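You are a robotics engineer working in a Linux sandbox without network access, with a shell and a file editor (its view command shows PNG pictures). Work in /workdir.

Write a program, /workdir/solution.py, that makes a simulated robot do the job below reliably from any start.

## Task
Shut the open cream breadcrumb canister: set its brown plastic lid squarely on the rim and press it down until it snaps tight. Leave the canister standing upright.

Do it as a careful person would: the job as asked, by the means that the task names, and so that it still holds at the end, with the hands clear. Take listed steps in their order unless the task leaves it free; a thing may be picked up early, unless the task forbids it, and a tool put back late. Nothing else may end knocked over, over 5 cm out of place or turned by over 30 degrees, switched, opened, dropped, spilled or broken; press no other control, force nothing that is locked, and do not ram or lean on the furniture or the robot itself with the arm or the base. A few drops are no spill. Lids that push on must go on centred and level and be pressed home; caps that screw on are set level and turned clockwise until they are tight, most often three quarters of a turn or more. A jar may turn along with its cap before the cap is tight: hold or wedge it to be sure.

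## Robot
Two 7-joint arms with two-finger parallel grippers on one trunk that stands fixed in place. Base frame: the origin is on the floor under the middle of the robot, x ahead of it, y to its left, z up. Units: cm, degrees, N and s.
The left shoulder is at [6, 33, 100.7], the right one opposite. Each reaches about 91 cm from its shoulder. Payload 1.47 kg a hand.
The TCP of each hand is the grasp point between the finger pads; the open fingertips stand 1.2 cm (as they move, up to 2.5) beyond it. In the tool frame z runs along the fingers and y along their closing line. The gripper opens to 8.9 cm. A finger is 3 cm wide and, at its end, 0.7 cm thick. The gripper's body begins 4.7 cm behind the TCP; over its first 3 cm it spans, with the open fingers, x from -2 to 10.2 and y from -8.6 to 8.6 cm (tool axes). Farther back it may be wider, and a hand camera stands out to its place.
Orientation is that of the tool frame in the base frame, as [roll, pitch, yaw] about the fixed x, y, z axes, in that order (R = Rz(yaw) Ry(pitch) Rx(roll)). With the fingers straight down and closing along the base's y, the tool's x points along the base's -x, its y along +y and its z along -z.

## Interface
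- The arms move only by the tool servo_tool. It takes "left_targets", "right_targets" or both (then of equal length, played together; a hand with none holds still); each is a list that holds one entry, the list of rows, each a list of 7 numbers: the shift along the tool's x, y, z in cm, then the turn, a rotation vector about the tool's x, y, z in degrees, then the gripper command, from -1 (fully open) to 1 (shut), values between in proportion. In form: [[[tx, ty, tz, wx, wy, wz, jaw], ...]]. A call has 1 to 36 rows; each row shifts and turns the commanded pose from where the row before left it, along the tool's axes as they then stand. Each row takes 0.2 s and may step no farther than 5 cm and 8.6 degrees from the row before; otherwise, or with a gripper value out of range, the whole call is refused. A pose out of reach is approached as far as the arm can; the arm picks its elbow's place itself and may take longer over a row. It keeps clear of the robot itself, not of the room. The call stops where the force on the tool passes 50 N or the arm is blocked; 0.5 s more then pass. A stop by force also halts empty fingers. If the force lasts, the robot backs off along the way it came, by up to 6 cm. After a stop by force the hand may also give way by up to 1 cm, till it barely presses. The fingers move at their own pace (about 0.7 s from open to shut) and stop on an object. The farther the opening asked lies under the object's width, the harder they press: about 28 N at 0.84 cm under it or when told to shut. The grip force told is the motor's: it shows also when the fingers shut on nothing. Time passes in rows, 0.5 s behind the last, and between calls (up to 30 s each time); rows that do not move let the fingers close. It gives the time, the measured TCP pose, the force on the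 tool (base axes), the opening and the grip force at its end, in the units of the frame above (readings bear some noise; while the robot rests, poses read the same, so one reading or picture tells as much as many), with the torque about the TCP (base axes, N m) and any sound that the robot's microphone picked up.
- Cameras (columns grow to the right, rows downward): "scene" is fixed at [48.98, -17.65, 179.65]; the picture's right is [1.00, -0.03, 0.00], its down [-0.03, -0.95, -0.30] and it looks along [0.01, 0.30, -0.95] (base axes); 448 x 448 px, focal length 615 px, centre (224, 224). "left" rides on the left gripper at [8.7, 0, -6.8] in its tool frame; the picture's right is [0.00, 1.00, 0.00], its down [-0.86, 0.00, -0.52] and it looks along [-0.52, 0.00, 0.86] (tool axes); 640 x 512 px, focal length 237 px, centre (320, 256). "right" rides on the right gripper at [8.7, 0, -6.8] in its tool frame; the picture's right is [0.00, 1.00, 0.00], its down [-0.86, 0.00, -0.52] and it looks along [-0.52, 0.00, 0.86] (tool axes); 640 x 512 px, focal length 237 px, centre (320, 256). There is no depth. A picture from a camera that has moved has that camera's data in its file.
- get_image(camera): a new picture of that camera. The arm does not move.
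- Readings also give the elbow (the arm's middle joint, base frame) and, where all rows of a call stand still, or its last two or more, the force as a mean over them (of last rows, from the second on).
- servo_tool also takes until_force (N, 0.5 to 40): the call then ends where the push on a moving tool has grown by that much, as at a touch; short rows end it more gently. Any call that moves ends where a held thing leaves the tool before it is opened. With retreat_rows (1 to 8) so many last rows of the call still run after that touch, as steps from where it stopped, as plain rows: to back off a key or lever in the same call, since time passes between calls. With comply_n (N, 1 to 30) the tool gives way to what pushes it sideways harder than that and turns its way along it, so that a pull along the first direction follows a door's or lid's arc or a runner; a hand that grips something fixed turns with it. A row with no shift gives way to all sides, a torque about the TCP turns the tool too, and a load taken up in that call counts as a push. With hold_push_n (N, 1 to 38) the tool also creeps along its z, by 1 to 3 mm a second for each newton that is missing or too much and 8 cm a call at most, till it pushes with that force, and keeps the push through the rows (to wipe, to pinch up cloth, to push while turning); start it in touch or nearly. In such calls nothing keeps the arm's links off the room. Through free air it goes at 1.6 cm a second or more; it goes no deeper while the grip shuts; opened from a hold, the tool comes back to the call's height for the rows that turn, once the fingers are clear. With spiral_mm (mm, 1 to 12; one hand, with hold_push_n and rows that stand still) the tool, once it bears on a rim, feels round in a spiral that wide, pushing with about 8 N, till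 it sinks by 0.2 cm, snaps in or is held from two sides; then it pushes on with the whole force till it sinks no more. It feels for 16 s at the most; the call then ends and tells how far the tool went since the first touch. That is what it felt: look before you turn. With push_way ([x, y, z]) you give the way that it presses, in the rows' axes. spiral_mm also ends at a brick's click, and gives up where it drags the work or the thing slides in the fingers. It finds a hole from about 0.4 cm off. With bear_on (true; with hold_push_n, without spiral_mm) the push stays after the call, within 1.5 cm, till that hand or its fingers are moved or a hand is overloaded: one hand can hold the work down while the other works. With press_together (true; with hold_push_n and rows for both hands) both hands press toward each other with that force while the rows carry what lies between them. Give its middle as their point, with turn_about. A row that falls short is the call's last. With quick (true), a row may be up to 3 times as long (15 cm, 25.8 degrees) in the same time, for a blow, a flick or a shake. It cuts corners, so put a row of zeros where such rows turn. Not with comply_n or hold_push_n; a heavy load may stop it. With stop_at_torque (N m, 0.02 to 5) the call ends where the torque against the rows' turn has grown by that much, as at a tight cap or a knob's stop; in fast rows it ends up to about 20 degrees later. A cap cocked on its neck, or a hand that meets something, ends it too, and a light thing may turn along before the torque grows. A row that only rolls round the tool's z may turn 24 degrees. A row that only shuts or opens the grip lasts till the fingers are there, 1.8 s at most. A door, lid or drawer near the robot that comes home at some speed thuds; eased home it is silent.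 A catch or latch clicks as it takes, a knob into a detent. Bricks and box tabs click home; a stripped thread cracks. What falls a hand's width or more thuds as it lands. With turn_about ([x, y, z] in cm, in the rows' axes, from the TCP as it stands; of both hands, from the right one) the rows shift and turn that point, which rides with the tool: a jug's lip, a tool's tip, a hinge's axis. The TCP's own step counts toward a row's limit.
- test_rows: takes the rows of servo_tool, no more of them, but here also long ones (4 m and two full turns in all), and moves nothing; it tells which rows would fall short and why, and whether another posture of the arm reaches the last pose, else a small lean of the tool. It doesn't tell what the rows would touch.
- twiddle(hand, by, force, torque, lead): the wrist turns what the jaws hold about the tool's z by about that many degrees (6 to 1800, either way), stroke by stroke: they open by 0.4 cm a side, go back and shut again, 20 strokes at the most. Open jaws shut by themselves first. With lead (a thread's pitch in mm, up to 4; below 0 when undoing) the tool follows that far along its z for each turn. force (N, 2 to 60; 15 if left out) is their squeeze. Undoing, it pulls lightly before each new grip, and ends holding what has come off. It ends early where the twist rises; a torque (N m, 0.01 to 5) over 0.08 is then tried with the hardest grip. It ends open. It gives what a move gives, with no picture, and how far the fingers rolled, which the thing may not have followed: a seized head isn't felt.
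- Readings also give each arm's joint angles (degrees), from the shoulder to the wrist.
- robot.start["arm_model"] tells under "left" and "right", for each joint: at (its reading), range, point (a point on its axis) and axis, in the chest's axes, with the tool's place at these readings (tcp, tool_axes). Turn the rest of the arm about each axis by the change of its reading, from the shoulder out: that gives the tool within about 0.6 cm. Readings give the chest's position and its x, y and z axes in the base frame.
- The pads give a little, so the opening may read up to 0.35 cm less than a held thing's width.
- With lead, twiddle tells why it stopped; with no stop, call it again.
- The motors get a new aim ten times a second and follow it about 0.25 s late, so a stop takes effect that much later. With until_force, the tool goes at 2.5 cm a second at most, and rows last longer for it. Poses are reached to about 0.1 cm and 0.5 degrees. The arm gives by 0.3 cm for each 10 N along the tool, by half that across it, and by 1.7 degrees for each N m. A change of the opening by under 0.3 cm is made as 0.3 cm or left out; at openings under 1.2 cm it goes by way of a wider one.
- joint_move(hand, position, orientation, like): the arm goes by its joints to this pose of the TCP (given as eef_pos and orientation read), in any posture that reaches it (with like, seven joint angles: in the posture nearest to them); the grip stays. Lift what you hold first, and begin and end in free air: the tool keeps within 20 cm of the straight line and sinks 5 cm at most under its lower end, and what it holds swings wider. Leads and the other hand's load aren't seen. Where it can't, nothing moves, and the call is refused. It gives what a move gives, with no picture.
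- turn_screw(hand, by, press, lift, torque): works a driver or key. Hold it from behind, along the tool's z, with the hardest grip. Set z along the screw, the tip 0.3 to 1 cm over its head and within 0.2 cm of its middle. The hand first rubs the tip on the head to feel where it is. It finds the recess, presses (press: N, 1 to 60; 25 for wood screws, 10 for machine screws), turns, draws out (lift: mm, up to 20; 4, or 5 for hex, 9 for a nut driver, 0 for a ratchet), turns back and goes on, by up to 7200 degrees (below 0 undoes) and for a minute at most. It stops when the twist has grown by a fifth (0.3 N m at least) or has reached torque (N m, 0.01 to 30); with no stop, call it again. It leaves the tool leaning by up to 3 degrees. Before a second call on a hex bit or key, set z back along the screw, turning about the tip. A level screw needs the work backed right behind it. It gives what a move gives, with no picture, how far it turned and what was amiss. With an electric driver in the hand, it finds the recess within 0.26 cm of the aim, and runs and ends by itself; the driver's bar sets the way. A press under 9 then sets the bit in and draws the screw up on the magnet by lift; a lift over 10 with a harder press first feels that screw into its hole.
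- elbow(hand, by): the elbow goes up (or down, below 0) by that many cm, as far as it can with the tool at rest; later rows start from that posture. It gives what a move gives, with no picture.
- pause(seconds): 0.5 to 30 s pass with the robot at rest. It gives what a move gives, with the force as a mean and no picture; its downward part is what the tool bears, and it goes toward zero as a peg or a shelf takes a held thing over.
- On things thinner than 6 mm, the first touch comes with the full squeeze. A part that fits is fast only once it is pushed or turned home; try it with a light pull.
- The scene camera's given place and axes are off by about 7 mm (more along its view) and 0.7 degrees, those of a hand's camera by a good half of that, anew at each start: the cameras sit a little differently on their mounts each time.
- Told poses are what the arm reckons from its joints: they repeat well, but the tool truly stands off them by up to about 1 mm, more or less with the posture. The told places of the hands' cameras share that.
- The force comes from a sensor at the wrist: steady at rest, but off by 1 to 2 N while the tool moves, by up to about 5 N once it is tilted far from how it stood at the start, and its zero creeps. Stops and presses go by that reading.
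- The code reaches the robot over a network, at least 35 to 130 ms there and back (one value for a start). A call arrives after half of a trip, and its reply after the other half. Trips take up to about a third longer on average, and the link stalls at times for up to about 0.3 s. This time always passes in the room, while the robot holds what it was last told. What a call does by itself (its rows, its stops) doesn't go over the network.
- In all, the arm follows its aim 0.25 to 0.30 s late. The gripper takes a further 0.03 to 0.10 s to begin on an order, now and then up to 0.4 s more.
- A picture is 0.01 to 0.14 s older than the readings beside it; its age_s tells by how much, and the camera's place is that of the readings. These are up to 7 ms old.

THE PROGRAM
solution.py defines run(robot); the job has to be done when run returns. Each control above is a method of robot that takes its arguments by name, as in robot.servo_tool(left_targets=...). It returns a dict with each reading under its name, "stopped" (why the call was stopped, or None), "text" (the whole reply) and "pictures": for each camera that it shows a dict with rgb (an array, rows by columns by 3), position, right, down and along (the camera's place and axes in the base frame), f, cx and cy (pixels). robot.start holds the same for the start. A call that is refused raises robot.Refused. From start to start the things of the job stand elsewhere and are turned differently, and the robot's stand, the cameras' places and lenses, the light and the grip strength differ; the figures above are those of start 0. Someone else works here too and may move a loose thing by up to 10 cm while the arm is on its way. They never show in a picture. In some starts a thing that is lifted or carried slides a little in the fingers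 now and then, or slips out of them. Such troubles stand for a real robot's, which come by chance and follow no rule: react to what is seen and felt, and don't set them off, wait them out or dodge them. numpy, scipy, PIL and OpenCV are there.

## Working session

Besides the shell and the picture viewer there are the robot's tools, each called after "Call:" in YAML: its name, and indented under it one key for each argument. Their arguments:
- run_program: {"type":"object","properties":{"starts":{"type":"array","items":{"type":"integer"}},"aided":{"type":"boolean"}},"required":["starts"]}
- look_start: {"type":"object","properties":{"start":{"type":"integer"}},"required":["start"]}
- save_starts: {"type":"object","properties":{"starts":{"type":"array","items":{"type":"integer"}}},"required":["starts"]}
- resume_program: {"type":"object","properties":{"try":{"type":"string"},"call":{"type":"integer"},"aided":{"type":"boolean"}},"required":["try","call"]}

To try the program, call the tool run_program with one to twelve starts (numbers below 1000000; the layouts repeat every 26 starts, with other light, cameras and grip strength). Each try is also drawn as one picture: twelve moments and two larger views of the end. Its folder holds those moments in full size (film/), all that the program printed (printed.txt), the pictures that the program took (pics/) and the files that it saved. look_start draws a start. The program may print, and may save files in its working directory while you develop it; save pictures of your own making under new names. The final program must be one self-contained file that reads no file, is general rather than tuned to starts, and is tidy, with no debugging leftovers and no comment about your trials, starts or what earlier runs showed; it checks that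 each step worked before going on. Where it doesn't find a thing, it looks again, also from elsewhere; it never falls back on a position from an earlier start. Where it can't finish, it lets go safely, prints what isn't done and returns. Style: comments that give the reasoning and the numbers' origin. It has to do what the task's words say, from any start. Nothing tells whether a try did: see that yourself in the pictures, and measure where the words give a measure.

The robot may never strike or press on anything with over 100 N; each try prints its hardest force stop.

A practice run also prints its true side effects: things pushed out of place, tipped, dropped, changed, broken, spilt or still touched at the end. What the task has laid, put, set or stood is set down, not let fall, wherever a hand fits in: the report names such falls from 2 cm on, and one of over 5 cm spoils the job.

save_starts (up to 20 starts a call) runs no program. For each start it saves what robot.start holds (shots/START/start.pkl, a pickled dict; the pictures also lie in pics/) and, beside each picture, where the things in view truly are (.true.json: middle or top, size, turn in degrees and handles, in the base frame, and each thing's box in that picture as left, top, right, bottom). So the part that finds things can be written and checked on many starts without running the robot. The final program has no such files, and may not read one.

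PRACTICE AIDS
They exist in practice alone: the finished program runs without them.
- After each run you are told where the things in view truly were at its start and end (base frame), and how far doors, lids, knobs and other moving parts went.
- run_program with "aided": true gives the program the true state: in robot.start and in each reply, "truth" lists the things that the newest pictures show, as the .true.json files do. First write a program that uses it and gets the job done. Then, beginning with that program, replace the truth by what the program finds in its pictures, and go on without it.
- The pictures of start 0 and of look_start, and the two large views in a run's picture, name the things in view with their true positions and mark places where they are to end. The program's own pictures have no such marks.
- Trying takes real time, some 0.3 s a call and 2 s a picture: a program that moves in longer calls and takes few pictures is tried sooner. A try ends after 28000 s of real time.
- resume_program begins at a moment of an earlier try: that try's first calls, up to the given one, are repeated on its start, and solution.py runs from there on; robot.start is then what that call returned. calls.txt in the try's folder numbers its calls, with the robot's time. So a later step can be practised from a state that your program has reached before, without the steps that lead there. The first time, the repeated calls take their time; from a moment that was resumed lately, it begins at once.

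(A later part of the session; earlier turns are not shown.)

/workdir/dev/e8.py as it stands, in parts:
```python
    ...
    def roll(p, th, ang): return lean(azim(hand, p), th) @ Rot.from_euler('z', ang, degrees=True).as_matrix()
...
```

View /workdir/tmp/m.png

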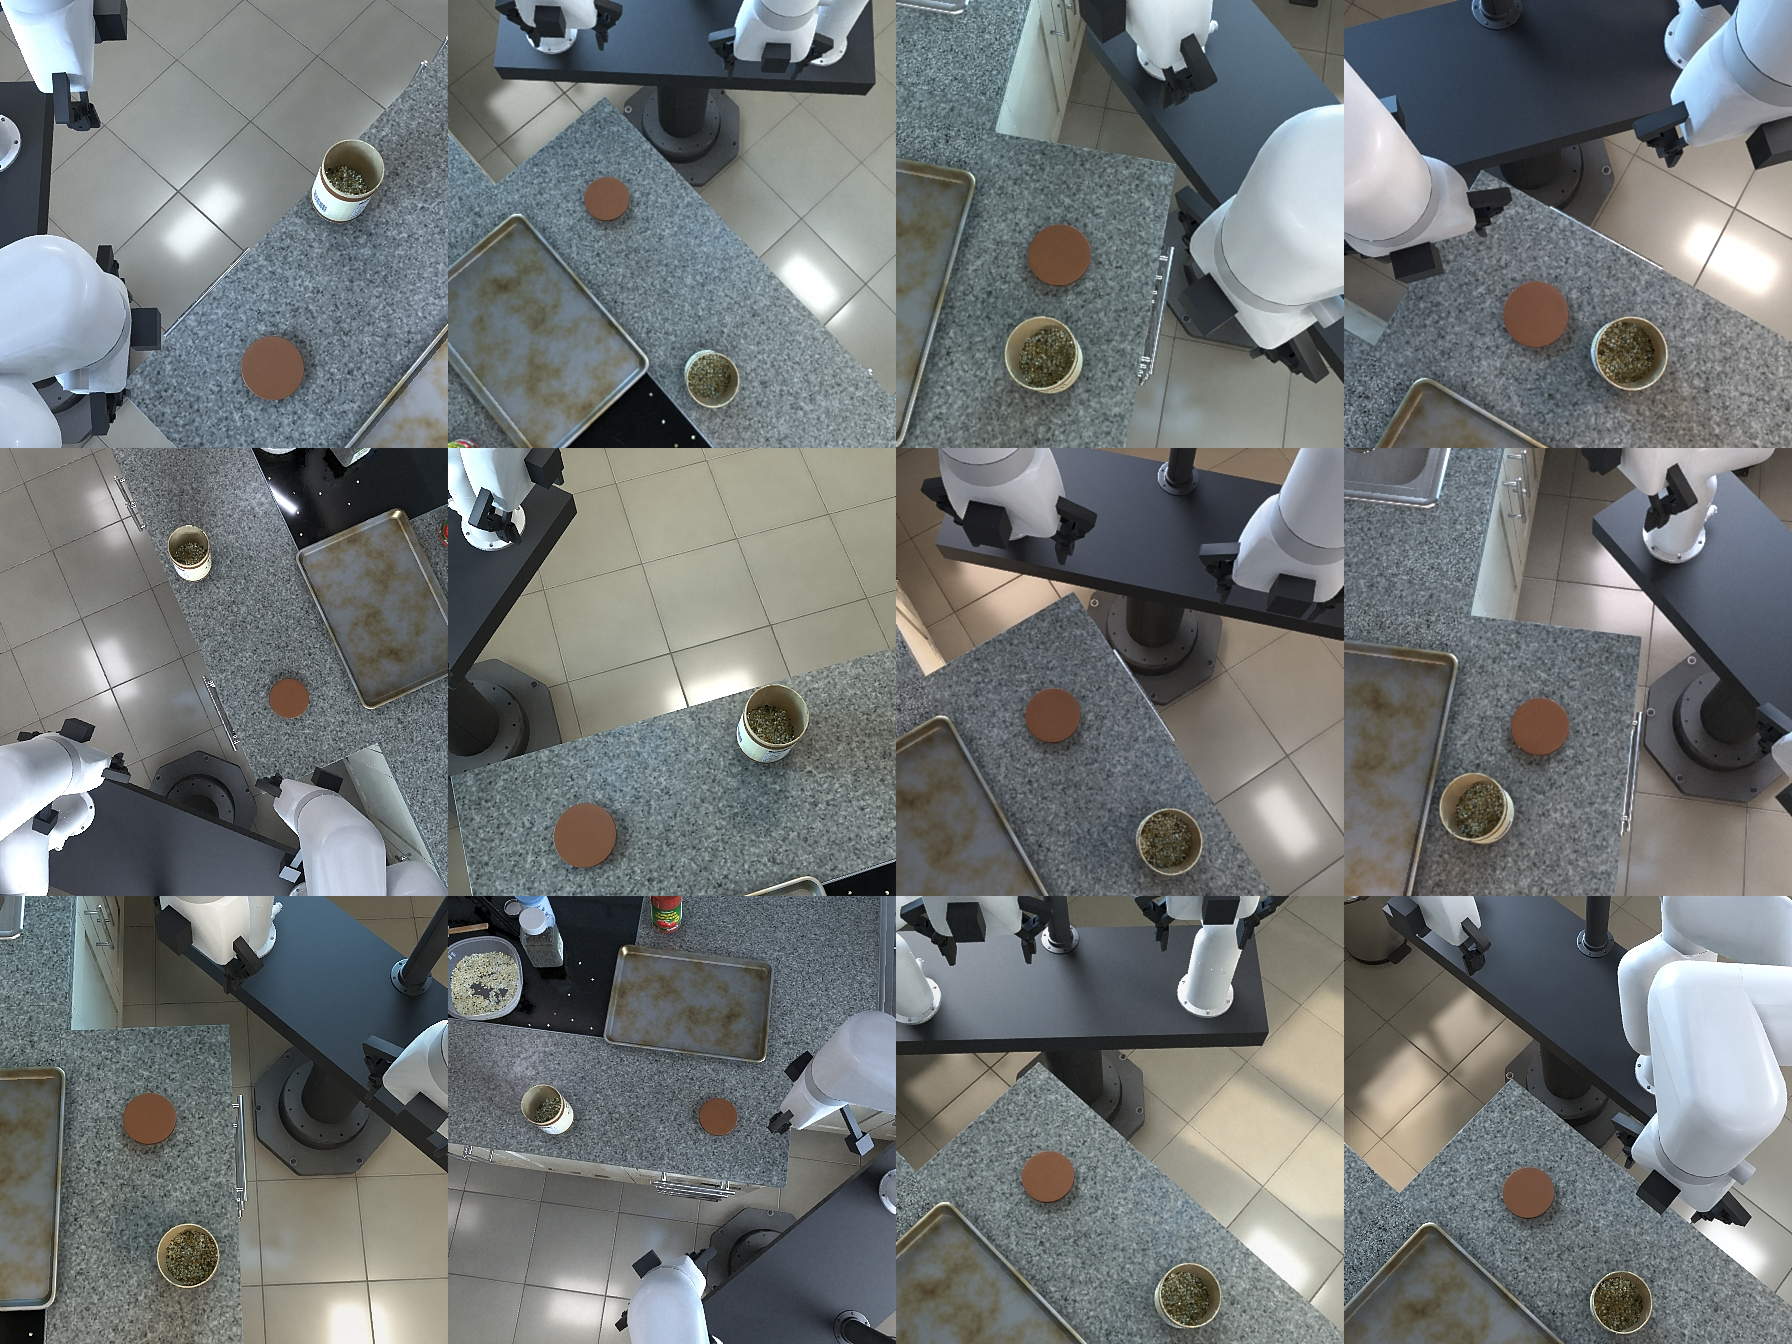

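```bash
cd /workdir; python3 -c "
import pickle,cv2,numpy as np
S=pickle.load(open('runs/009_start6/shots.pkl','rb'))
T={s['tag']:s for s in S}
ims=[T[t]['pic']['rgb'] for t in ['can_far','can_over','can_roll+','can_near','lid_far','lid_in','lid_grip','held_side','on']]
m=np.vstack([np.hstack(ims[i*3:i*3+3]) for i in range(3)])
cv2.imwrite('tmp/m.png',m[...,::-1])
for s in S: print(s['tag'],[(t['name'][-3:],t['centre'],t['tilt']) for t in s['truth']])
"
```

```text
can_far [('ter', [63.7, 10.5, 96.0], 0), ('lid', [48.8, -10.6, 90.4], 0)]Traceback (most recent call last):
  File "<string>", line 8, in <module>
    for s in S: print(s['tag'],[(t['name'][-3:],t['centre'],t['tilt']) for t in s['truth']])
                                                            ~^^^^^^^^
KeyError: 'tilt'
```

View /workdir/tmp/m.png

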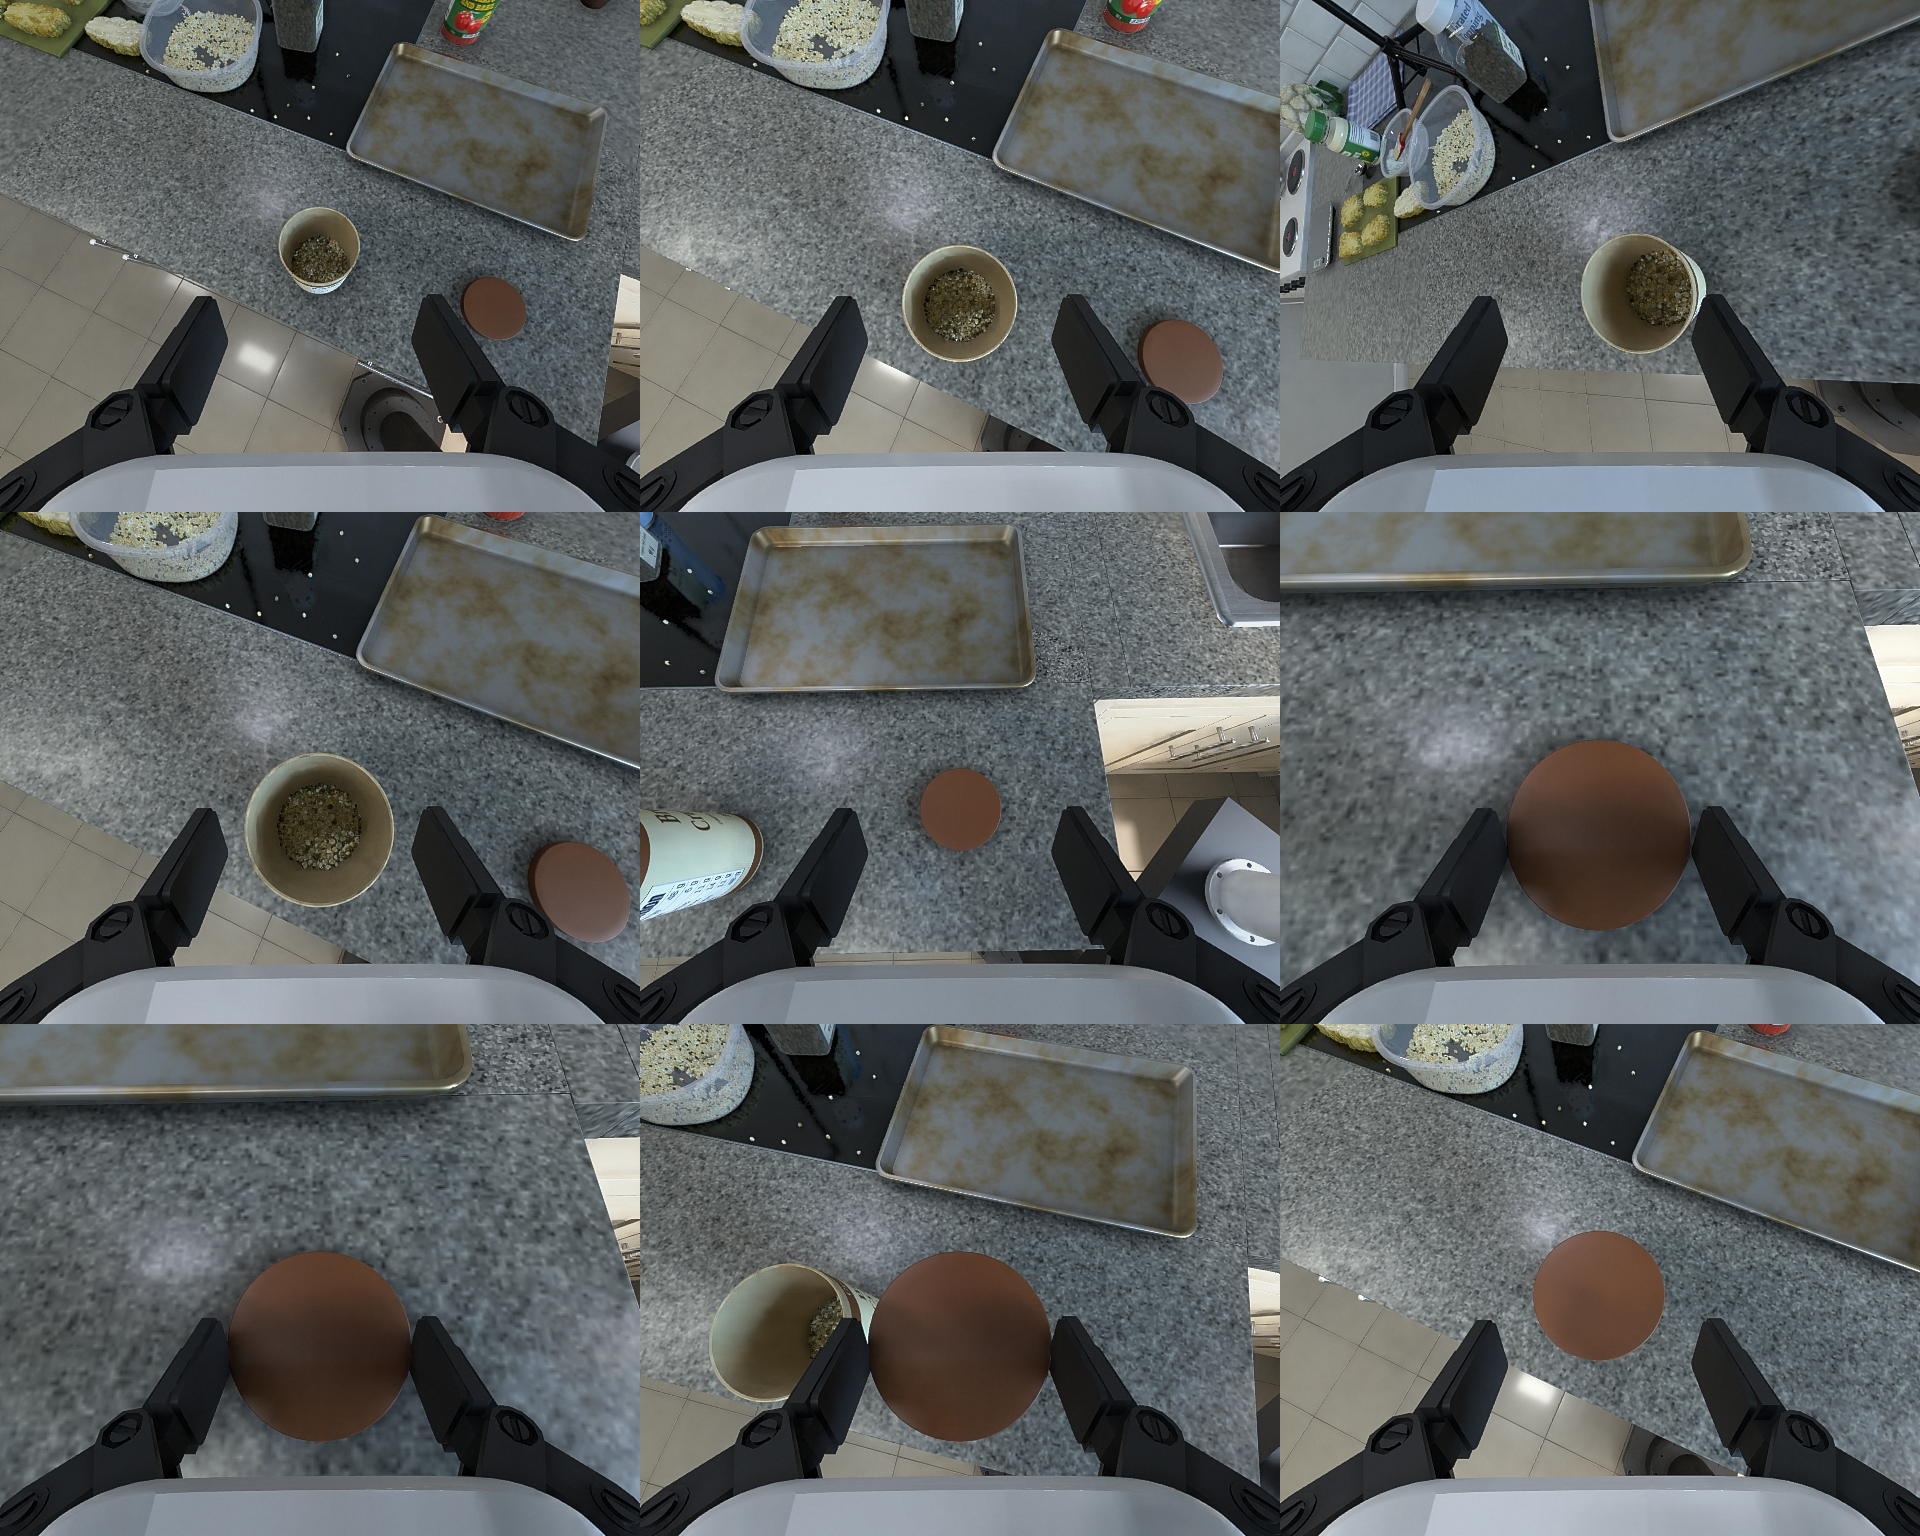

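```bash
cd /workdir; python3 -c "
import pickle,cv2,numpy as np
ims=[]
for st in range(1,13):
    S=pickle.load(open(f'runs/009_start{st}/shots.pkl','rb'))
    T={s['tag']:s for s in S}
    im=T['can_near']['pic']['rgb'][215:425,215:425]
    ims.append(cv2.resize(im,None,fx=2.2,fy=2.2,interpolation=cv2.INTER_CUBIC))
    d=pickle.load(open(f'shots/{st}/start.pkl','rb'))
    import json
    t0={t['name'][-3:]:t['centre'] for t in json.load(open(f'shots/{st}/pics/000_scene.true.json'))['things']}
    t1={t['name'][-3:]:t['centre'] for t in T['lid_near']['truth'] if 'centre' in t}
    t2={t['name'][-3:]:t['centre'] for t in T['held_side']['truth'] if 'centre' in t}
    print(st,t0,t1,t2.get('ter'))
m=np.vstack([np.hstack(ims[i*4:i*4+4]) for i in range(3)])
cv2.imwrite('tmp/m.png',m[...,::-1])
print(T['can_over']['truth'])
"
```

```text
1 {'ter': [84.4, 6.6, 96.0], 'lid': [52.3, -14.1, 90.4]} {'ter': [84.4, 6.6, 96.0], 'lid': [52.3, -14.1, 90.4], 'wer': [60.7, -18.3, 63.7], 'ray': [78.8, -26.5, 90.9]} [84.4, 6.6, 96.0]
2 {'ter': [54.0, 4.7, 96.0], 'lid': [45.3, -7.1, 90.4]} {'ter': [54.0, 4.7, 96.0], 'lid': [45.3, -7.1, 90.4], 'wer': [53.6, -11.2, 63.7], 'ray': [71.8, -19.4, 90.9]} [54.0, 4.7, 96.0]
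3 {'ter': [53.3, 2.8, 96.0], 'lid': [45.3, -7.1, 90.4], 'wer': [53.6, -11.2, 78.1], 'ray': [71.8, -19.4, 90.9]} {'ter': [53.3, 2.8, 96.0], 'lid': [45.3, -7.1, 90.4], 'wer': [53.6, -11.2, 63.7], 'ray': [71.8, -19.4, 90.9]} [53.3, 2.8, 96.0]
4 {'ter': [73.2, 24.1, 96.0], 'lid': [52.3, -7.1, 90.4], 'wer': [60.7, -11.2, 78.1]} {'ter': [73.2, 24.1, 96.0], 'lid': [52.3, -7.1, 90.4], 'wer': [60.7, -11.2, 63.7], 'ray': [78.8, -19.4, 90.9]} [73.2, 24.1, 96.0]
5 {'ter': [72.1, 14.5, 96.0], 'lid': [55.9, -10.6, 90.4]} {'ter': [72.1, 14.5, 96.0], 'lid': [55.9, -10.6, 90.4], 'wer': [64.3, -14.7, 63.7], 'ray': [82.4, -23.0, 90.9]} [72.1, 14.5, 96.0]
6 {'ter': [63.7, 10.5, 96.0], 'lid': [48.8, -10.6, 90.4]} {'ter': [63.7, 10.5, 96.0], 'lid': [48.8, -10.6, 90.4], 'wer': [57.2, -14.8, 63.7], 'ray': [75.3, -23.0, 90.9]} [63.7, 10.5, 96.0]
7 {'ter': [66.4, -8.5, 96.0], 'lid': [52.3, -14.1, 90.4]} {'ter': [66.4, -8.5, 96.0], 'lid': [52.3, -14.1, 90.4], 'wer': [60.7, -18.3, 63.7], 'ray': [78.8, -26.5, 90.9]} [66.4, -8.5, 96.0]
8 {'ter': [63.8, 6.7, 96.0], 'lid': [52.3, -14.1, 90.4]} {'ter': [63.8, 6.7, 96.0], 'lid': [52.3, -14.1, 90.4], 'wer': [60.7, -18.3, 63.7], 'ray': [78.8, -26.5, 90.9]} [63.8, 6.7, 96.0]
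9 {'ter': [71.5, 26.4, 96.0], 'lid': [48.8, -3.5, 90.4]} {'ter': [71.5, 26.4, 96.0], 'lid': [48.8, -3.5, 90.4], 'wer': [57.2, -7.7, 63.7], 'ray': [75.3, -15.9, 90.9]} [71.5, 26.4, 96.0]
10 {'ter': [72.7, 21.1, 96.0], 'lid': [52.3, 0.0, 90.4]} {'ter': [72.7, 21.1, 96.0], 'lid': [52.3, 0.0, 90.4], 'wer': [60.7, -4.1, 63.7], 'ray': [78.8, -12.4, 90.9]} [72.7, 21.1, 96.0]
11 {'ter': [51.2, 54.8, 96.0], 'lid': [47.0, 32.0, 90.4]} {'ter': [51.2, 54.8, 96.0], 'lid': [47.0, 32.0, 90.4], 'wer': [55.9, 35.0, 63.7], 'ray': [74.5, 42.0, 90.9]} [51.2, 54.8, 96.0]
12 {'ter': [69.3, -2.1, 96.0], 'lid': [52.3, -14.1, 90.4]} {'ter': [69.3, -2.1, 96.0], 'lid': [52.3, -14.1, 90.4], 'wer': [60.7, -18.3, 63.7], 'ray': [78.8, -26.5, 90.9]} [69.3, -2.1, 96.0]
[{'name': 'breadcrumb canister', 'centre': [69.3, -2.1, 96.0], 'size': [8.4, 8.4, 12.0], 'yaw': -175.0, 'tilt': 0, 'foot_top_z': [90.0, 102.0]}, {'name': 'breadcrumb canister lid', 'centre': [52.3, -14.1, 90.4], 'size': [9.1, 8.9, 0.9], 'yaw': -135.0, 'tilt': 0, 'foot_top_z': [90.0, 90.9]}, {'name': 'baking tray', 'centre': [78.8, -26.5, 90.9], 'size': [39.0, 27.0, 1.8], 'yaw': -135.0, 'tilt': 0, 'foot_top_z': [90.0, 91.8]}, {'name': 'top right drawer unit drawer', 'centre': [60.7, -18.3, 78.1], 'handles': [[43.3, -0.8, 79.7]], 'moves': 'slides', 'axis': [-0.71, 0.71, 0.0], 'now': 0.0, 'shut_open': [0.0, 47.5]}, {'name': 'herb jar lid', 'centre': [111.5, -6.4, 102.8], 'size': [5.9, 5.9, 1.8], 'yaw': -34.0, 'tilt': 0, 'foot_top_z': [101.9, 103.7]}]
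```

View /workdir/tmp/m.png

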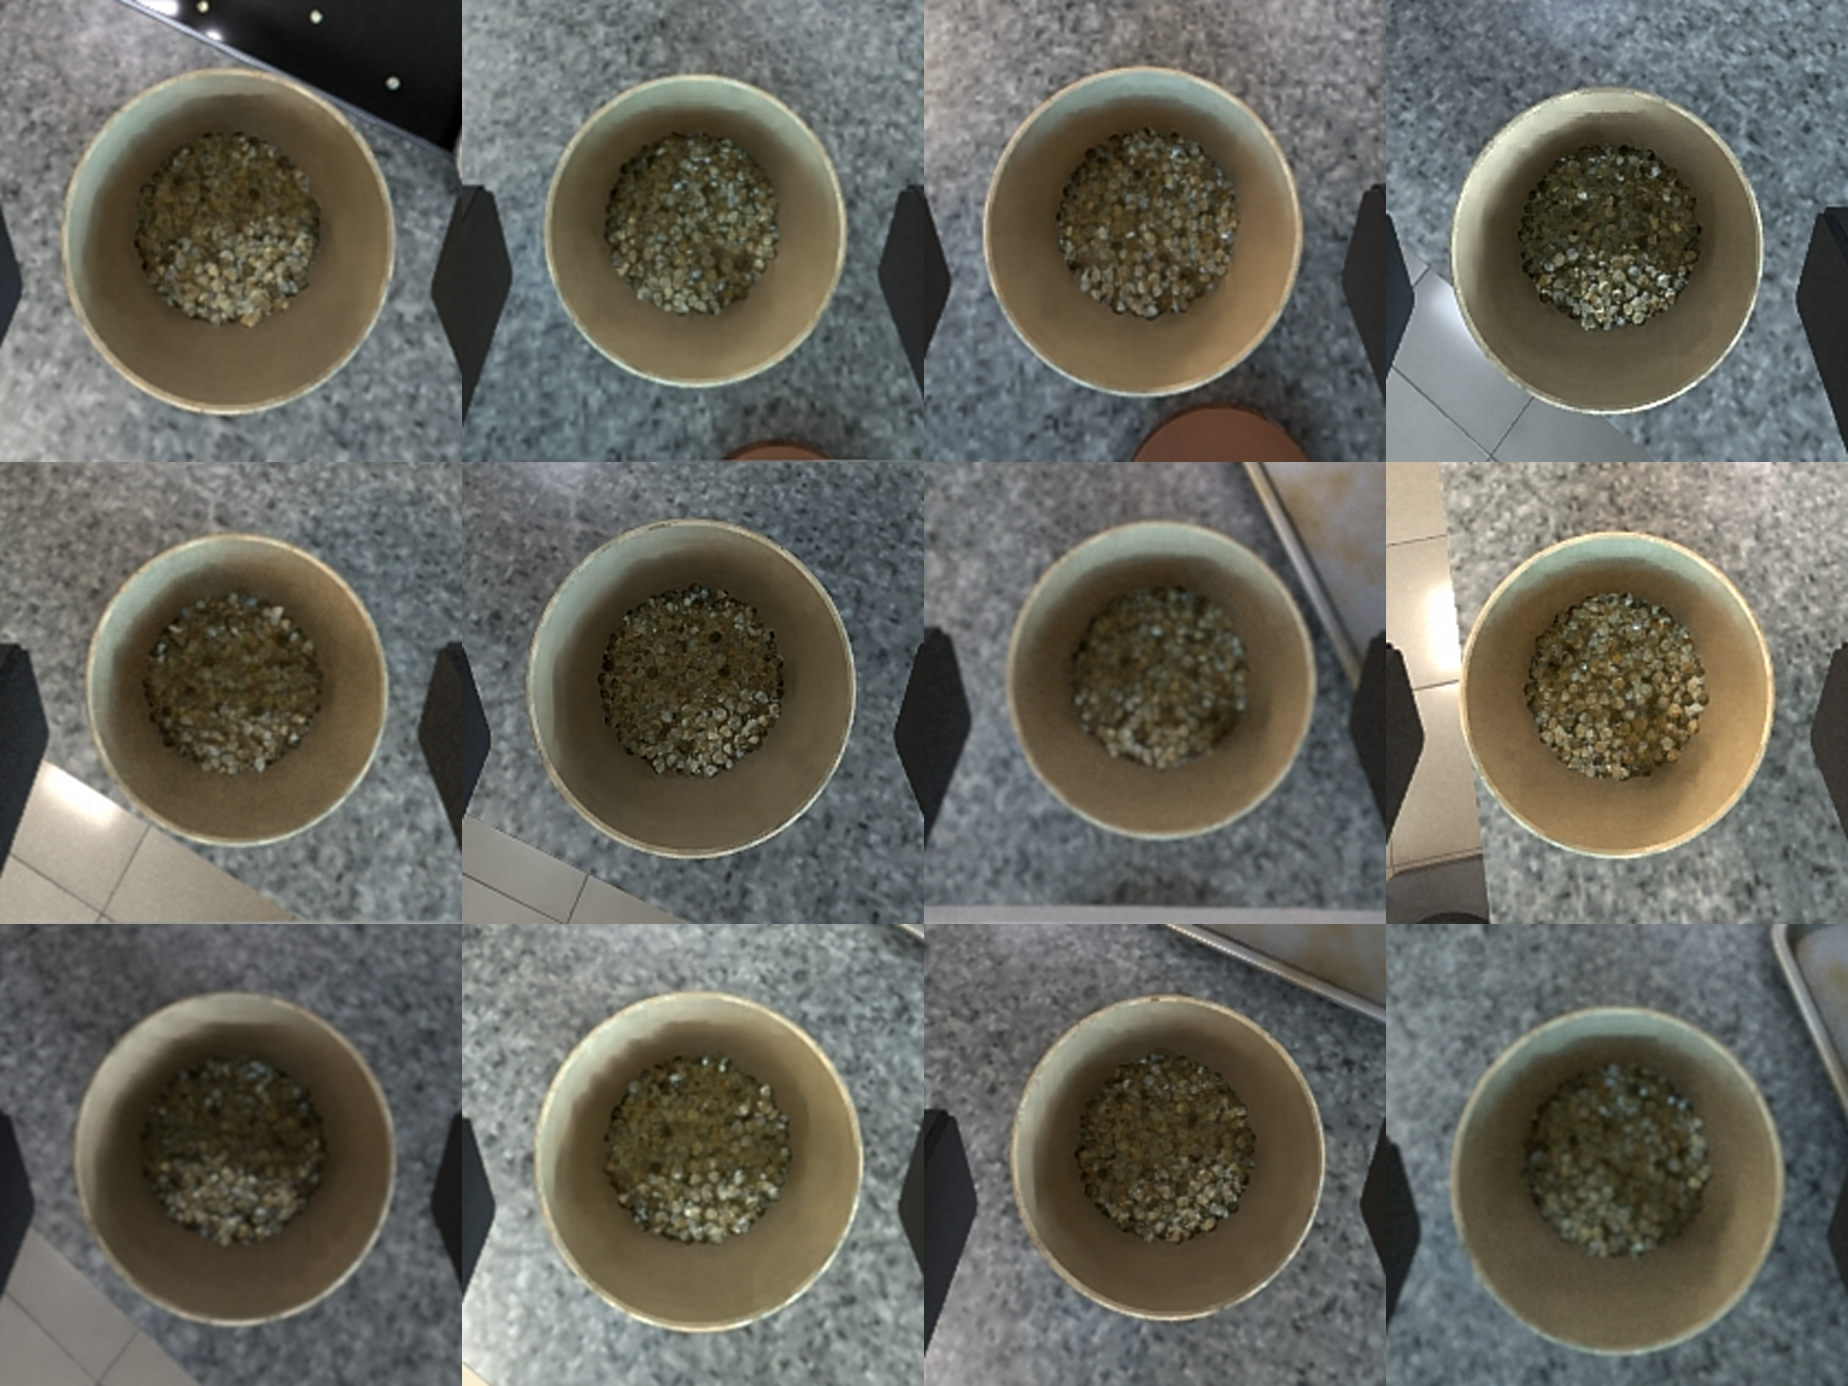

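```bash
cd /workdir; cat > dev/v1.py <<'EOF'
import numpy as np, cv2
from scipy.ndimage import gaussian_filter1d, map_coordinates
from scipy.optimize import least_squares
from scipy.spatial.transform import Rotation
UP = np.array([0., 0., 1.])
LID_R, LID_H = 4.45, 0.9
RIM_R, CAN_H = 4.13, 12.0

class View:
    def __init__(self, pic, mount=np.zeros(6)):
        self.pic = pic
        rgb = pic['rgb'].astype(np.float32)
        grey = np.median(rgb.reshape(-1, 3)[::7] / (rgb.reshape(-1, 3)[::7].mean(1, keepdims=True) + 1), axis=0)
        self.rgb = rgb / grey
        self.f, self.middle = pic['f'], np.array([pic['cx'], pic['cy']]) - 0.5
        self.set_mount(mount)
    def set_mount(self, mount):
        told = np.column_stack([self.pic[k] for k in ('right', 'down', 'along')])
        self.eye = self.pic['position'] + told @ mount[:3]
        self.axes = told @ Rotation.from_rotvec(mount[3:6], degrees=True).as_matrix()
        if len(mount) > 6: self.f = self.pic['f'] * (1 + mount[6])
    def project(self, points):
        local = (points - self.eye) @ self.axes
        return self.middle + self.f * local[..., :2] / np.maximum(local[..., 2:], 1e-3)
    def on_plane(self, pixels, z):
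        xy = (pixels - self.middle) / self.f
        rays = np.concatenate([xy, np.ones_like(xy[..., :1])], -1) @ self.axes.T
        return self.eye + rays * (z - self.eye[2]) / np.minimum(rays[..., 2:], -1e-3)

def ring(centre, radius, n=120):
    t = np.linspace(0, 2 * np.pi, n, endpoint=False)
    return centre + radius * np.column_stack([np.cos(t), np.sin(t), 0 * t])

def lid_outline(view, top):
    pts = ring(top, LID_R)
    facing = np.einsum('ij,ij->i', pts - top, view.eye - pts) > 0
    pts[facing, 2] -= LID_H
    return pts

def lid_misfit(view, pixels, top):
    scale = view.f / ((top - view.eye) @ view.axes[:, 2])
    d = [np.linalg.norm(view.on_plane(pixels, z)[:, :2] - top[:2], axis=1) for z in (top[2], top[2] - LID_H / 2, top[2] - LID_H)]
    return (np.min(d, axis=0) - LID_R) * scale

def rim_misfit(view, pixels, top):
    scale = view.f / ((top - view.eye) @ view.axes[:, 2])
    return (np.linalg.norm(view.on_plane(pixels, top[2])[:, :2] - top[:2], axis=1) - RIM_R) * scale

def profiles(view, image, outline, span):
    uv = view.project(outline)
    along = np.roll(uv, -1, 0) - np.roll(uv, 1, 0)
    along /= np.linalg.norm(along, axis=1, keepdims=True)
    out = along[:, ::-1] * [1, -1]
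    out *= np.sign(np.sum(out * (uv - uv.mean(0))))
    s = np.arange(-span - 4, span + 4.01, 0.25)
    p = uv[:, None] + s[:, None] * out[:, None]
    prof = np.mean([map_coordinates(image, (p + k * along[:, None]).T[::-1], order=1, mode='nearest').T for k in (-1.5, 0, 1.5)], axis=0)
    return p, prof

def best_of(view, p, response):
    k = response[:, 16:-16].argmax(1) + 16
    i = np.arange(len(p))
    pixels, strength = p[i, k], response[i, k]
    h, w = view.rgb.shape[:2]
    ok = (k > 16) & (k < response.shape[1] - 17) & np.all((pixels > 2) & (pixels < (w - 3, h - 3)), axis=1)
    return pixels, np.where(ok, strength, 0)

def trace_lid(view, top, span):
    p, prof = profiles(view, view.rgb[..., 0] - view.rgb[..., 1], lid_outline(view, top), span)
    pixels, strength = best_of(view, p, -4 * gaussian_filter1d(prof, 4, order=1))
    return pixels[strength > 1.5]

def trace_rim(view, top, span):
    r, g, b = np.moveaxis(view.rgb, -1, 0)
    p, prof = profiles(view, (r + g) / 2 - 0.5 * b, ring(top, RIM_R), span)
    ridge = gaussian_filter1d(prof, 2.5) - gaussian_filter1d(prof, 6)
    pixels, strength = best_of(view, p, ridge)
    return pixels[strength > 1.0]

def fit(view, top, trace, misfit, spans=(8, 4, 2)):
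    for span in spans:
        pixels = trace(view, top, span)
        if len(pixels) < 20: return None
        for soft in (span / 3, 0.5):
            top = least_squares(lambda c: misfit(view, pixels, c), top, loss='cauchy', f_scale=soft).x
    e = misfit(view, pixels, top)
    good = np.abs(e) < 0.8
    return top, pixels[good], e[good].std()
EOF
cat > dev/t1.py <<'EOF'
import sys, pickle; sys.path.insert(0,'dev')
from v1 import *
np.set_printoptions(precision=2, suppress=True, linewidth=170)
def tru(s,n):
    for t in s['truth']:
        if t['name']==n: return np.array([*t['centre'][:2], t['foot_top_z'][1]])
out={}
for st in range(1,13):
    S=pickle.load(open(f'runs/009_start{st}/shots.pkl','rb'))
    res=[]
    for s in S:
        v=View(s['pic'])
        for kind,name,tr,mf,tags in (('rim','breadcrumb canister',trace_rim,rim_misfit,('can_far','can_over','can_roll+','can_roll-','can_near','can_side','held_side')),('lid','breadcrumb canister lid',trace_lid,lid_misfit,('lid_far','lid_roll+','lid_roll-','lid_near','lid_in','lid_grip','held_side','held_over','on'))):
            if s['tag'] not in tags: continue
            t=tru(s,name)
            if t is None: continue
            r=fit(v,t.copy(),tr,mf,(16,10,5,2))
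            if r is None: print(st,s['tag'],kind,'FAIL'); continue
            res.append((s['tag'],kind,s['pic'],t,r))
            if st in (1,7): print(st,s['tag'],kind,v.axes.T@(r[0]-t),len(r[1]),round(r[2],2))
    out[st]=res
    print(st,[len(r[4][1]) for r in res])
pickle.dump(out,open('tmp/fits.pkl','wb'))
EOF
python3 dev/t1.py
```

```text
1 can_far rim [ 0.   -0.02 -0.3 ] 120 0.12
1 can_over rim [-0.02 -0.04 -0.41] 120 0.17
1 can_roll+ rim [ 0.02 -0.07 -0.47] 115 0.24
1 can_roll- rim [-0.13 -0.06 -0.28] 120 0.17
1 can_near rim [-0.01 -0.03 -0.41] 119 0.29
1 can_side rim [-0.1  -0.16 -0.3 ] 120 0.26
1 lid_far lid [ 0.08 -0.12 -0.27] 120 0.07
1 lid_roll+ lid [ 0.07 -0.15 -0.21] 120 0.12
1 lid_roll- lid [-0.06 -0.09 -0.21] 120 0.1
1 lid_near lid [ 0.01 -0.15 -0.2 ] 120 0.15
1 lid_in lid [-0.01 -0.17 -0.3 ] 118 0.25
1 lid_grip lid [ 0.   -0.12 -0.33] 112 0.24
1 held_side rim [-0.06 -0.21 -0.43] 120 0.29
1 held_side lid [ 0.01 -0.14 -0.3 ] 112 0.28
1 held_over lid [-0.05 -0.13 -0.34] 116 0.35
1 on lid [-0.03 -0.09 -0.29] 120 0.2
1 [120, 120, 115, 120, 119, 120, 120, 120, 120, 120, 118, 112, 120, 112, 116, 120]
2 [120, 120, 118, 119, 119, 120, 120, 120, 120, 120, 120, 120, 118, 120, 120, 120]
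3 [120, 120, 116, 120, 120, 120, 120, 120, 120, 120, 119, 119, 120, 120, 101, 120]
4 [118, 119, 110, 120, 101, 105, 120, 120, 120, 120, 117, 117, 100, 102, 114, 120]
5 [120, 120, 117, 118, 116, 108, 120, 120, 120, 120, 119, 116, 100, 116, 117, 120]
6 [120, 120, 116, 119, 106, 87, 120, 120, 120, 120, 120, 114, 94, 114, 115, 120]
7 can_far rim [ 0.17 -0.4   0.67] 120 0.16
7 can_over rim [ 0.08 -0.42  0.55] 120 0.15
7 can_roll+ rim [ 0.15 -0.37  0.58] 115 0.25
7 can_roll- rim [ 0.06 -0.5   0.53] 119 0.2
7 can_near rim [ 0.07 -0.44  0.49] 120 0.22
7 can_side rim [ 0.17 -0.51  0.66] 117 0.23
7 lid_far lid [ 0.16 -0.43  0.69] 120 0.15
7 lid_roll+ lid [ 0.27 -0.41  0.74] 120 0.15
7 lid_roll- lid [ 0.17 -0.52  0.7 ] 120 0.18
7 lid_near lid [ 0.09 -0.47  0.66] 118 0.2
7 lid_in lid [ 0.02 -0.48  0.62] 120 0.26
7 lid_grip lid [ 0.02 -0.4   0.67] 119 0.26
7 held_side rim [ 0.15 -0.54  0.71] 118 0.24
7 held_side lid [ 0.01 -0.51  0.72] 118 0.34
7 held_over lid [-0.05 -0.45  0.72] 119 0.28
7 on lid [ 0.09 -0.42  0.67] 119 0.24
7 [120, 120, 115, 119, 120, 117, 120, 120, 120, 118, 120, 119, 118, 118, 119, 119]
8 [120, 120, 117, 118, 118, 120, 120, 120, 120, 116, 120, 120, 120, 120, 120, 120]
9 [119, 120, 117, 120, 119, 117, 120, 120, 120, 120, 117, 114, 108, 108, 120, 120]
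10 [119, 120, 117, 120, 114, 114, 120, 120, 120, 120, 118, 120, 117, 116, 120, 120]
11 [119, 120, 118, 119, 116, 119, 120, 120, 120, 120, 119, 114, 116, 116, 116, 120]
12 held_over lid FAIL
12 [119, 120, 116, 118, 118, 120, 120, 120, 120, 120, 118, 112, 120, 118, 28]
```

```bash
cd /workdir; cat > dev/t2.py <<'EOF'
import sys, pickle; sys.path.insert(0,'dev')
from v1 import *
np.set_printoptions(precision=2, suppress=True, linewidth=190)
F=pickle.load(open('tmp/fits.pkl','rb'))
def axes(p): return np.column_stack([p[k] for k in ('right','down','along')])
def place(pic,local,m): 
    A=axes(pic); return pic['position']+A@(m[:3]+Rotation.from_rotvec(m[3:6],degrees=True).apply(local))
def run(use, touch):
  E=[]
  for st,res in F.items():
    obs={(tag,kind):(pic,axes(pic).T@(r[0]-pic['position']),t) for tag,kind,pic,t,r in res}
    def resid(x):
        o=[x[:3]/0.4,x[3:6]/0.4]
        for k in use:
            pic,l,t=obs[k]
            c=x[6:9] if k[1]=='rim' else x[9:12]
            e=place(pic,l,x[:6])-c
            u=c-pic['position']; d=np.linalg.norm(u); u/=d
            al=e@u
            o+= [(e-al*u)/0.03,[al/(0.03+0.0002*d*d)]]
        if touch: o.append([(x[11]-90.9)/0.06])
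        return np.concatenate(o)
    x0=np.r_[np.zeros(6),obs['can_near','rim'][2],obs['lid_near','lid'][2]]
    x=least_squares(resid,x0).x
    P={k:place(pic,l,x[:6]) for k,(pic,l,t) in obs.items()}
    e={k:P[k]-obs[k][2] for k in obs}
    row=np.r_[e['can_near','rim'],e['lid_near','lid'],P['can_side','rim']-P['can_near','rim'],P['held_side','rim']-P['can_side','rim'],e['lid_grip','lid']]
    E.append(row)
    if VERB: print('%2d'%st,x[:6],row[:3],row[3:6],row[6:9],row[9:12],row[12:])
  E=np.array(E); print('mean',E.mean(0)); print('std ',E.std(0))
R=lambda *a:[(t,'rim') for t in a]; L=lambda *a:[(t,'lid') for t in a]
VERB=1
run(R('can_far','can_over','can_roll+','can_roll-','can_near')+L('lid_far','lid_near'),0)
VERB=0
run(R('can_far','can_over','can_roll+','can_roll-','can_near')+L('lid_far','lid_near'),1)
run(R('can_far','can_near')+L('lid_far','lid_roll+','lid_roll-','lid_near'),0)
run(R('can_far','can_near')+L('lid_far','lid_roll+','lid_roll-','lid_near'),1)
run(R('can_far','can_over','can_roll+','can_roll-','can_near','can_side')+L('lid_far','lid_roll+','lid_roll-','lid_near'),1)
EOF
python3 dev/t2.py
```

```text
 1 [ 0.1   0.3   0.22  0.12 -0.21  0.  ] [-0.28  0.05  0.12] [-0.12  0.03 -0.06] [ 0.18  0.06 -0.04] [ 0.   -0.04  0.15] [-0.17  0.09  0.06]
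 2 [-0.17 -0.4  -0.22  0.14  0.46 -0.23] [ 0.38  0.33 -0.49] [ 0.39  0.36 -0.62] [ 0.07  0.09 -0.09] [-0.01  0.01  0.02] [ 0.47  0.34 -0.61]
 3 [ 0.19  0.08 -0.02 -0.22  0.15  0.24] [-0.06  0.07  0.06] [-0.13 -0.01 -0.23] [ 0.04  0.06 -0.19] [0.   0.02 0.03] [-0.03  0.08 -0.12]
 4 [ 0.29 -0.39 -0.22  0.41  0.07  0.1 ] [ 0.08 -0.02 -0.2 ] [ 0.1  -0.12 -0.29] [0.04 0.06 0.02] [ 0.01 -0.01 -0.03] [ 0.14 -0.12 -0.28]
 5 [-0.12 -0.23 -0.15  0.14  0.25  0.26] [ 0.38 -0.13 -0.61] [ 0.29 -0.32 -0.72] [-0.01 -0.04  0.03] [ 0.04  0.06 -0.01] [ 0.31 -0.31 -0.69]
 6 [ 0.    0.42  0.28 -0.2   0.16  0.24] [-0.06  0.11  0.04] [-0.03  0.1  -0.1 ] [-0.01  0.04 -0.12] [0.08 0.11 0.01] [-0.02  0.06 -0.1 ]
 7 [-0.06  0.15  0.11  0.14 -0.4  -0.23] [ 0.4   0.25 -0.51] [ 0.46  0.26 -0.66] [ 0.12  0.02 -0.11] [ 0.03  0.03 -0.04] [ 0.38  0.28 -0.7 ]
 8 [-0.03  0.02  0.05 -0.02  0.17  0.1 ] [ 0.14  0.03 -0.24] [ 0.25  0.01 -0.39] [ 0.08  0.08 -0.16] [-0.01  0.01 -0.01] [ 0.25  0.01 -0.35]
 9 [ 0.01  0.2   0.14  0.23 -0.14  0.19] [-0.02 -0.05 -0.12] [ 0.01 -0.1  -0.21] [ 0.06  0.09 -0.09] [-0.    0.01 -0.01] [ 0.06 -0.1  -0.19]
10 [-0.    0.31  0.19  0.23 -0.25  0.23] [-0.16 -0.11  0.04] [-0.1  -0.02 -0.08] [ 0.08  0.11 -0.11] [ 0.    0.   -0.03] [-0.14  0.04 -0.08]
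11 [-0.19 -0.06 -0.03  0.18 -0.62  0.16] [ 0.2   0.14 -0.26] [ 0.25  0.03 -0.39] [ 0.09  0.02 -0.13] [-0.05  0.1  -0.03] [ 0.21  0.07 -0.37]
12 [-0.19 -0.09 -0.05  0.1  -0.15 -0.3 ] [-0.36  0.06  0.44] [-0.28  0.04  0.34] [ 0.11  0.07 -0.06] [-0.02 -0.01 -0.  ] [-0.36  0.05  0.32]
mean [ 0.05  0.06 -0.14  0.09  0.02 -0.28  0.07  0.05 -0.09  0.01  0.03  0.    0.09  0.04 -0.26]
std  [0.25 0.13 0.29 0.22 0.17 0.29 0.05 0.04 0.06 0.03 0.04 0.05 0.24 0.16 0.29]
mean [-0.18  0.01  0.12 -0.13  0.04 -0.02  0.07  0.08 -0.09  0.01  0.02  0.   -0.12  0.06  0.  ]
std  [0.07 0.1  0.05 0.08 0.09 0.02 0.05 0.03 0.06 0.03 0.04 0.05 0.07 0.08 0.05]
mean [-0.1   0.02  0.04 -0.05  0.03 -0.1   0.07  0.07 -0.09  0.01  0.02  0.   -0.05  0.05 -0.08]
std  [0.09 0.1  0.08 0.05 0.07 0.1  0.06 0.03 0.06 0.03 0.04 0.05 0.09 0.08 0.1 ]
mean [-0.15  0.01  0.12 -0.1   0.03 -0.02  0.07  0.08 -0.09  0.01  0.02  0.   -0.1   0.05  0.  ]
std  [0.06 0.11 0.04 0.05 0.08 0.03 0.06 0.04 0.06 0.03 0.04 0.05 0.07 0.08 0.04]
mean [-0.15  0.01  0.09 -0.1   0.02 -0.05  0.06  0.08 -0.09  0.01  0.02  0.   -0.1   0.04 -0.03]
std  [0.06 0.1  0.04 0.05 0.08 0.04 0.04 0.03 0.06 0.03 0.04 0.05 0.06 0.07 0.04]
```

```bash
cd /workdir; cat > dev/t3.py <<'EOF'
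import sys, pickle; sys.path.insert(0,'dev')
import v1
from v1 import *
np.set_printoptions(precision=3, suppress=True, linewidth=190)
F=pickle.load(open('tmp/fits.pkl','rb'))
def axes(p): return np.column_stack([p[k] for k in ('right','down','along')])
def place(pic,local,m): 
    A=axes(pic); return pic['position']+A@(m[:3]+Rotation.from_rotvec(m[3:6],degrees=True).apply(local))
G=[]
for st,res in F.items():
    obs={(tag,kind):(pic,axes(pic).T@(r[0]-pic['position']),t) for tag,kind,pic,t,r in res}
    use=[k for k in obs if k[0].startswith('can_') or k[0] in('lid_far','lid_roll+','lid_roll-','lid_near')]
    def errs(x):
        o=[]
        for k in use:
            pic,l,t=obs[k]
            c=x[6:9] if k[1]=='rim' else x[9:12]
            sc=1+(x[12] if k[1]=='rim' else x[13])
            o.append(place(pic,l*sc,x[:6])-c)
        return o
    def resid(x):
        o=[x[:3]/0.4,x[3:6]/0.4]
        for k,e in zip(use,errs(x)):
            pic,l,t=obs[k]
            u=t-pic['position']; d=np.linalg.norm(u); u/=d
            al=e@u
            o+= [(e-al*u)/0.03,[al/(0.03+0.0002*d*d)]]
        o+=[(x[6:9]-obs['can_near','rim'][2])/0.08,(x[9:12]-obs['lid_near','lid'][2])/0.08]
        return np.concatenate(o)
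    x0=np.r_[np.zeros(6),obs['can_near','rim'][2],obs['lid_near','lid'][2],0,0]
    x=least_squares(resid,x0).x
    print('%2d'%st,x[:6],(x-x0)[6:12],RIM_R*(1+x[12]),LID_R*(1+x[13]))
    G.append(np.r_[x[12:],np.ravel([axes(obs[k][0]).T@e for k,e in zip(use,errs(x))])])
G=np.array(G); print(RIM_R*(1+G[:,0].mean()),LID_R*(1+G[:,1].mean()))
for i,k in enumerate(use): print(k,G[:,2+3*i:5+3*i].mean(0),G[:,2+3*i:5+3*i].std(0))
EOF
python3 dev/t3.py
```

```text
 1 [ 0.069  0.24   0.448  0.222 -0.098 -0.192] [-0.118  0.012  0.009 -0.061 -0.033 -0.039] 4.09864983182018 4.403153028831059
 2 [-0.158  0.009 -0.74   0.172  0.557 -0.156] [-0.013 -0.004  0.011 -0.062  0.045 -0.034] 4.093248599238768 4.399816653541028
 3 [ 0.21   0.029  0.037 -0.265  0.178  0.321] [-0.009  0.05  -0.044 -0.063  0.007 -0.087] 4.1123232190563055 4.405362622923211
 4 [ 0.253 -0.264 -0.287  0.477  0.135  0.104] [-0.042  0.    -0.025 -0.01   0.003 -0.007] 4.092728327248241 4.385826043088979
 5 [-0.115  0.13  -0.686  0.122  0.223  0.232] [-0.104  0.003 -0.088 -0.11   0.009 -0.069] 4.106611330626886 4.394631514896676
 6 [ 0.029  0.36   0.349 -0.318  0.102  0.367] [-0.025  0.09  -0.04  -0.018  0.084 -0.071] 4.122563223772191 4.41796415433036
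 7 [-0.039  0.534 -0.439  0.166 -0.436 -0.416] [-0.061  0.047 -0.021 -0.02   0.041 -0.032] 4.101700188949493 4.40175265897317
 8 [-0.028  0.221 -0.171  0.009  0.124  0.098] [-0.062 -0.099 -0.033 -0.016 -0.095 -0.064] 4.097742535530088 4.404430840524824
 9 [-0.002  0.248  0.133  0.232 -0.184  0.199] [-0.065 -0.02  -0.04  -0.037 -0.03  -0.041] 4.101527403378423 4.405012777626794
10 [-0.013  0.289  0.336  0.244 -0.292  0.28 ] [-0.108 -0.093 -0.021 -0.072 -0.024 -0.071] 4.096881858226246 4.406442238201662
11 [-0.167  0.161 -0.326  0.159 -0.639  0.002] [-0.045 -0.027 -0.012 -0.044  0.002 -0.073] 4.11081448230902 4.425776073433667
12 [-0.153 -0.297  0.448  0.151 -0.155 -0.505] [-0.042  0.184  0.1    0.03   0.126  0.022] 4.098825078506578 4.417138317556034
4.1028013398885355 4.405608910327288
('can_far', 'rim') [-0.005  0.014  0.041] [0.011 0.01  0.021]
('can_over', 'rim') [0.007 0.008 0.013] [0.024 0.019 0.039]
('can_roll+', 'rim') [-0.001 -0.003 -0.02 ] [0.009 0.015 0.034]
('can_roll-', 'rim') [-0.001 -0.008 -0.009] [0.016 0.018 0.041]
('can_near', 'rim') [-0.001 -0.013 -0.035] [0.014 0.016 0.032]
('can_side', 'rim') [-0.015 -0.013  0.045] [0.017 0.016 0.034]
('lid_far', 'lid') [ 0.006 -0.019 -0.052] [0.019 0.021 0.028]
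('lid_roll+', 'lid') [ 0.003  0.    -0.025] [0.016 0.015 0.029]
('lid_roll-', 'lid') [-0.008 -0.001 -0.022] [0.016 0.014 0.033]
('lid_near', 'lid') [-0.001  0.008  0.029] [0.008 0.015 0.02 ]
```

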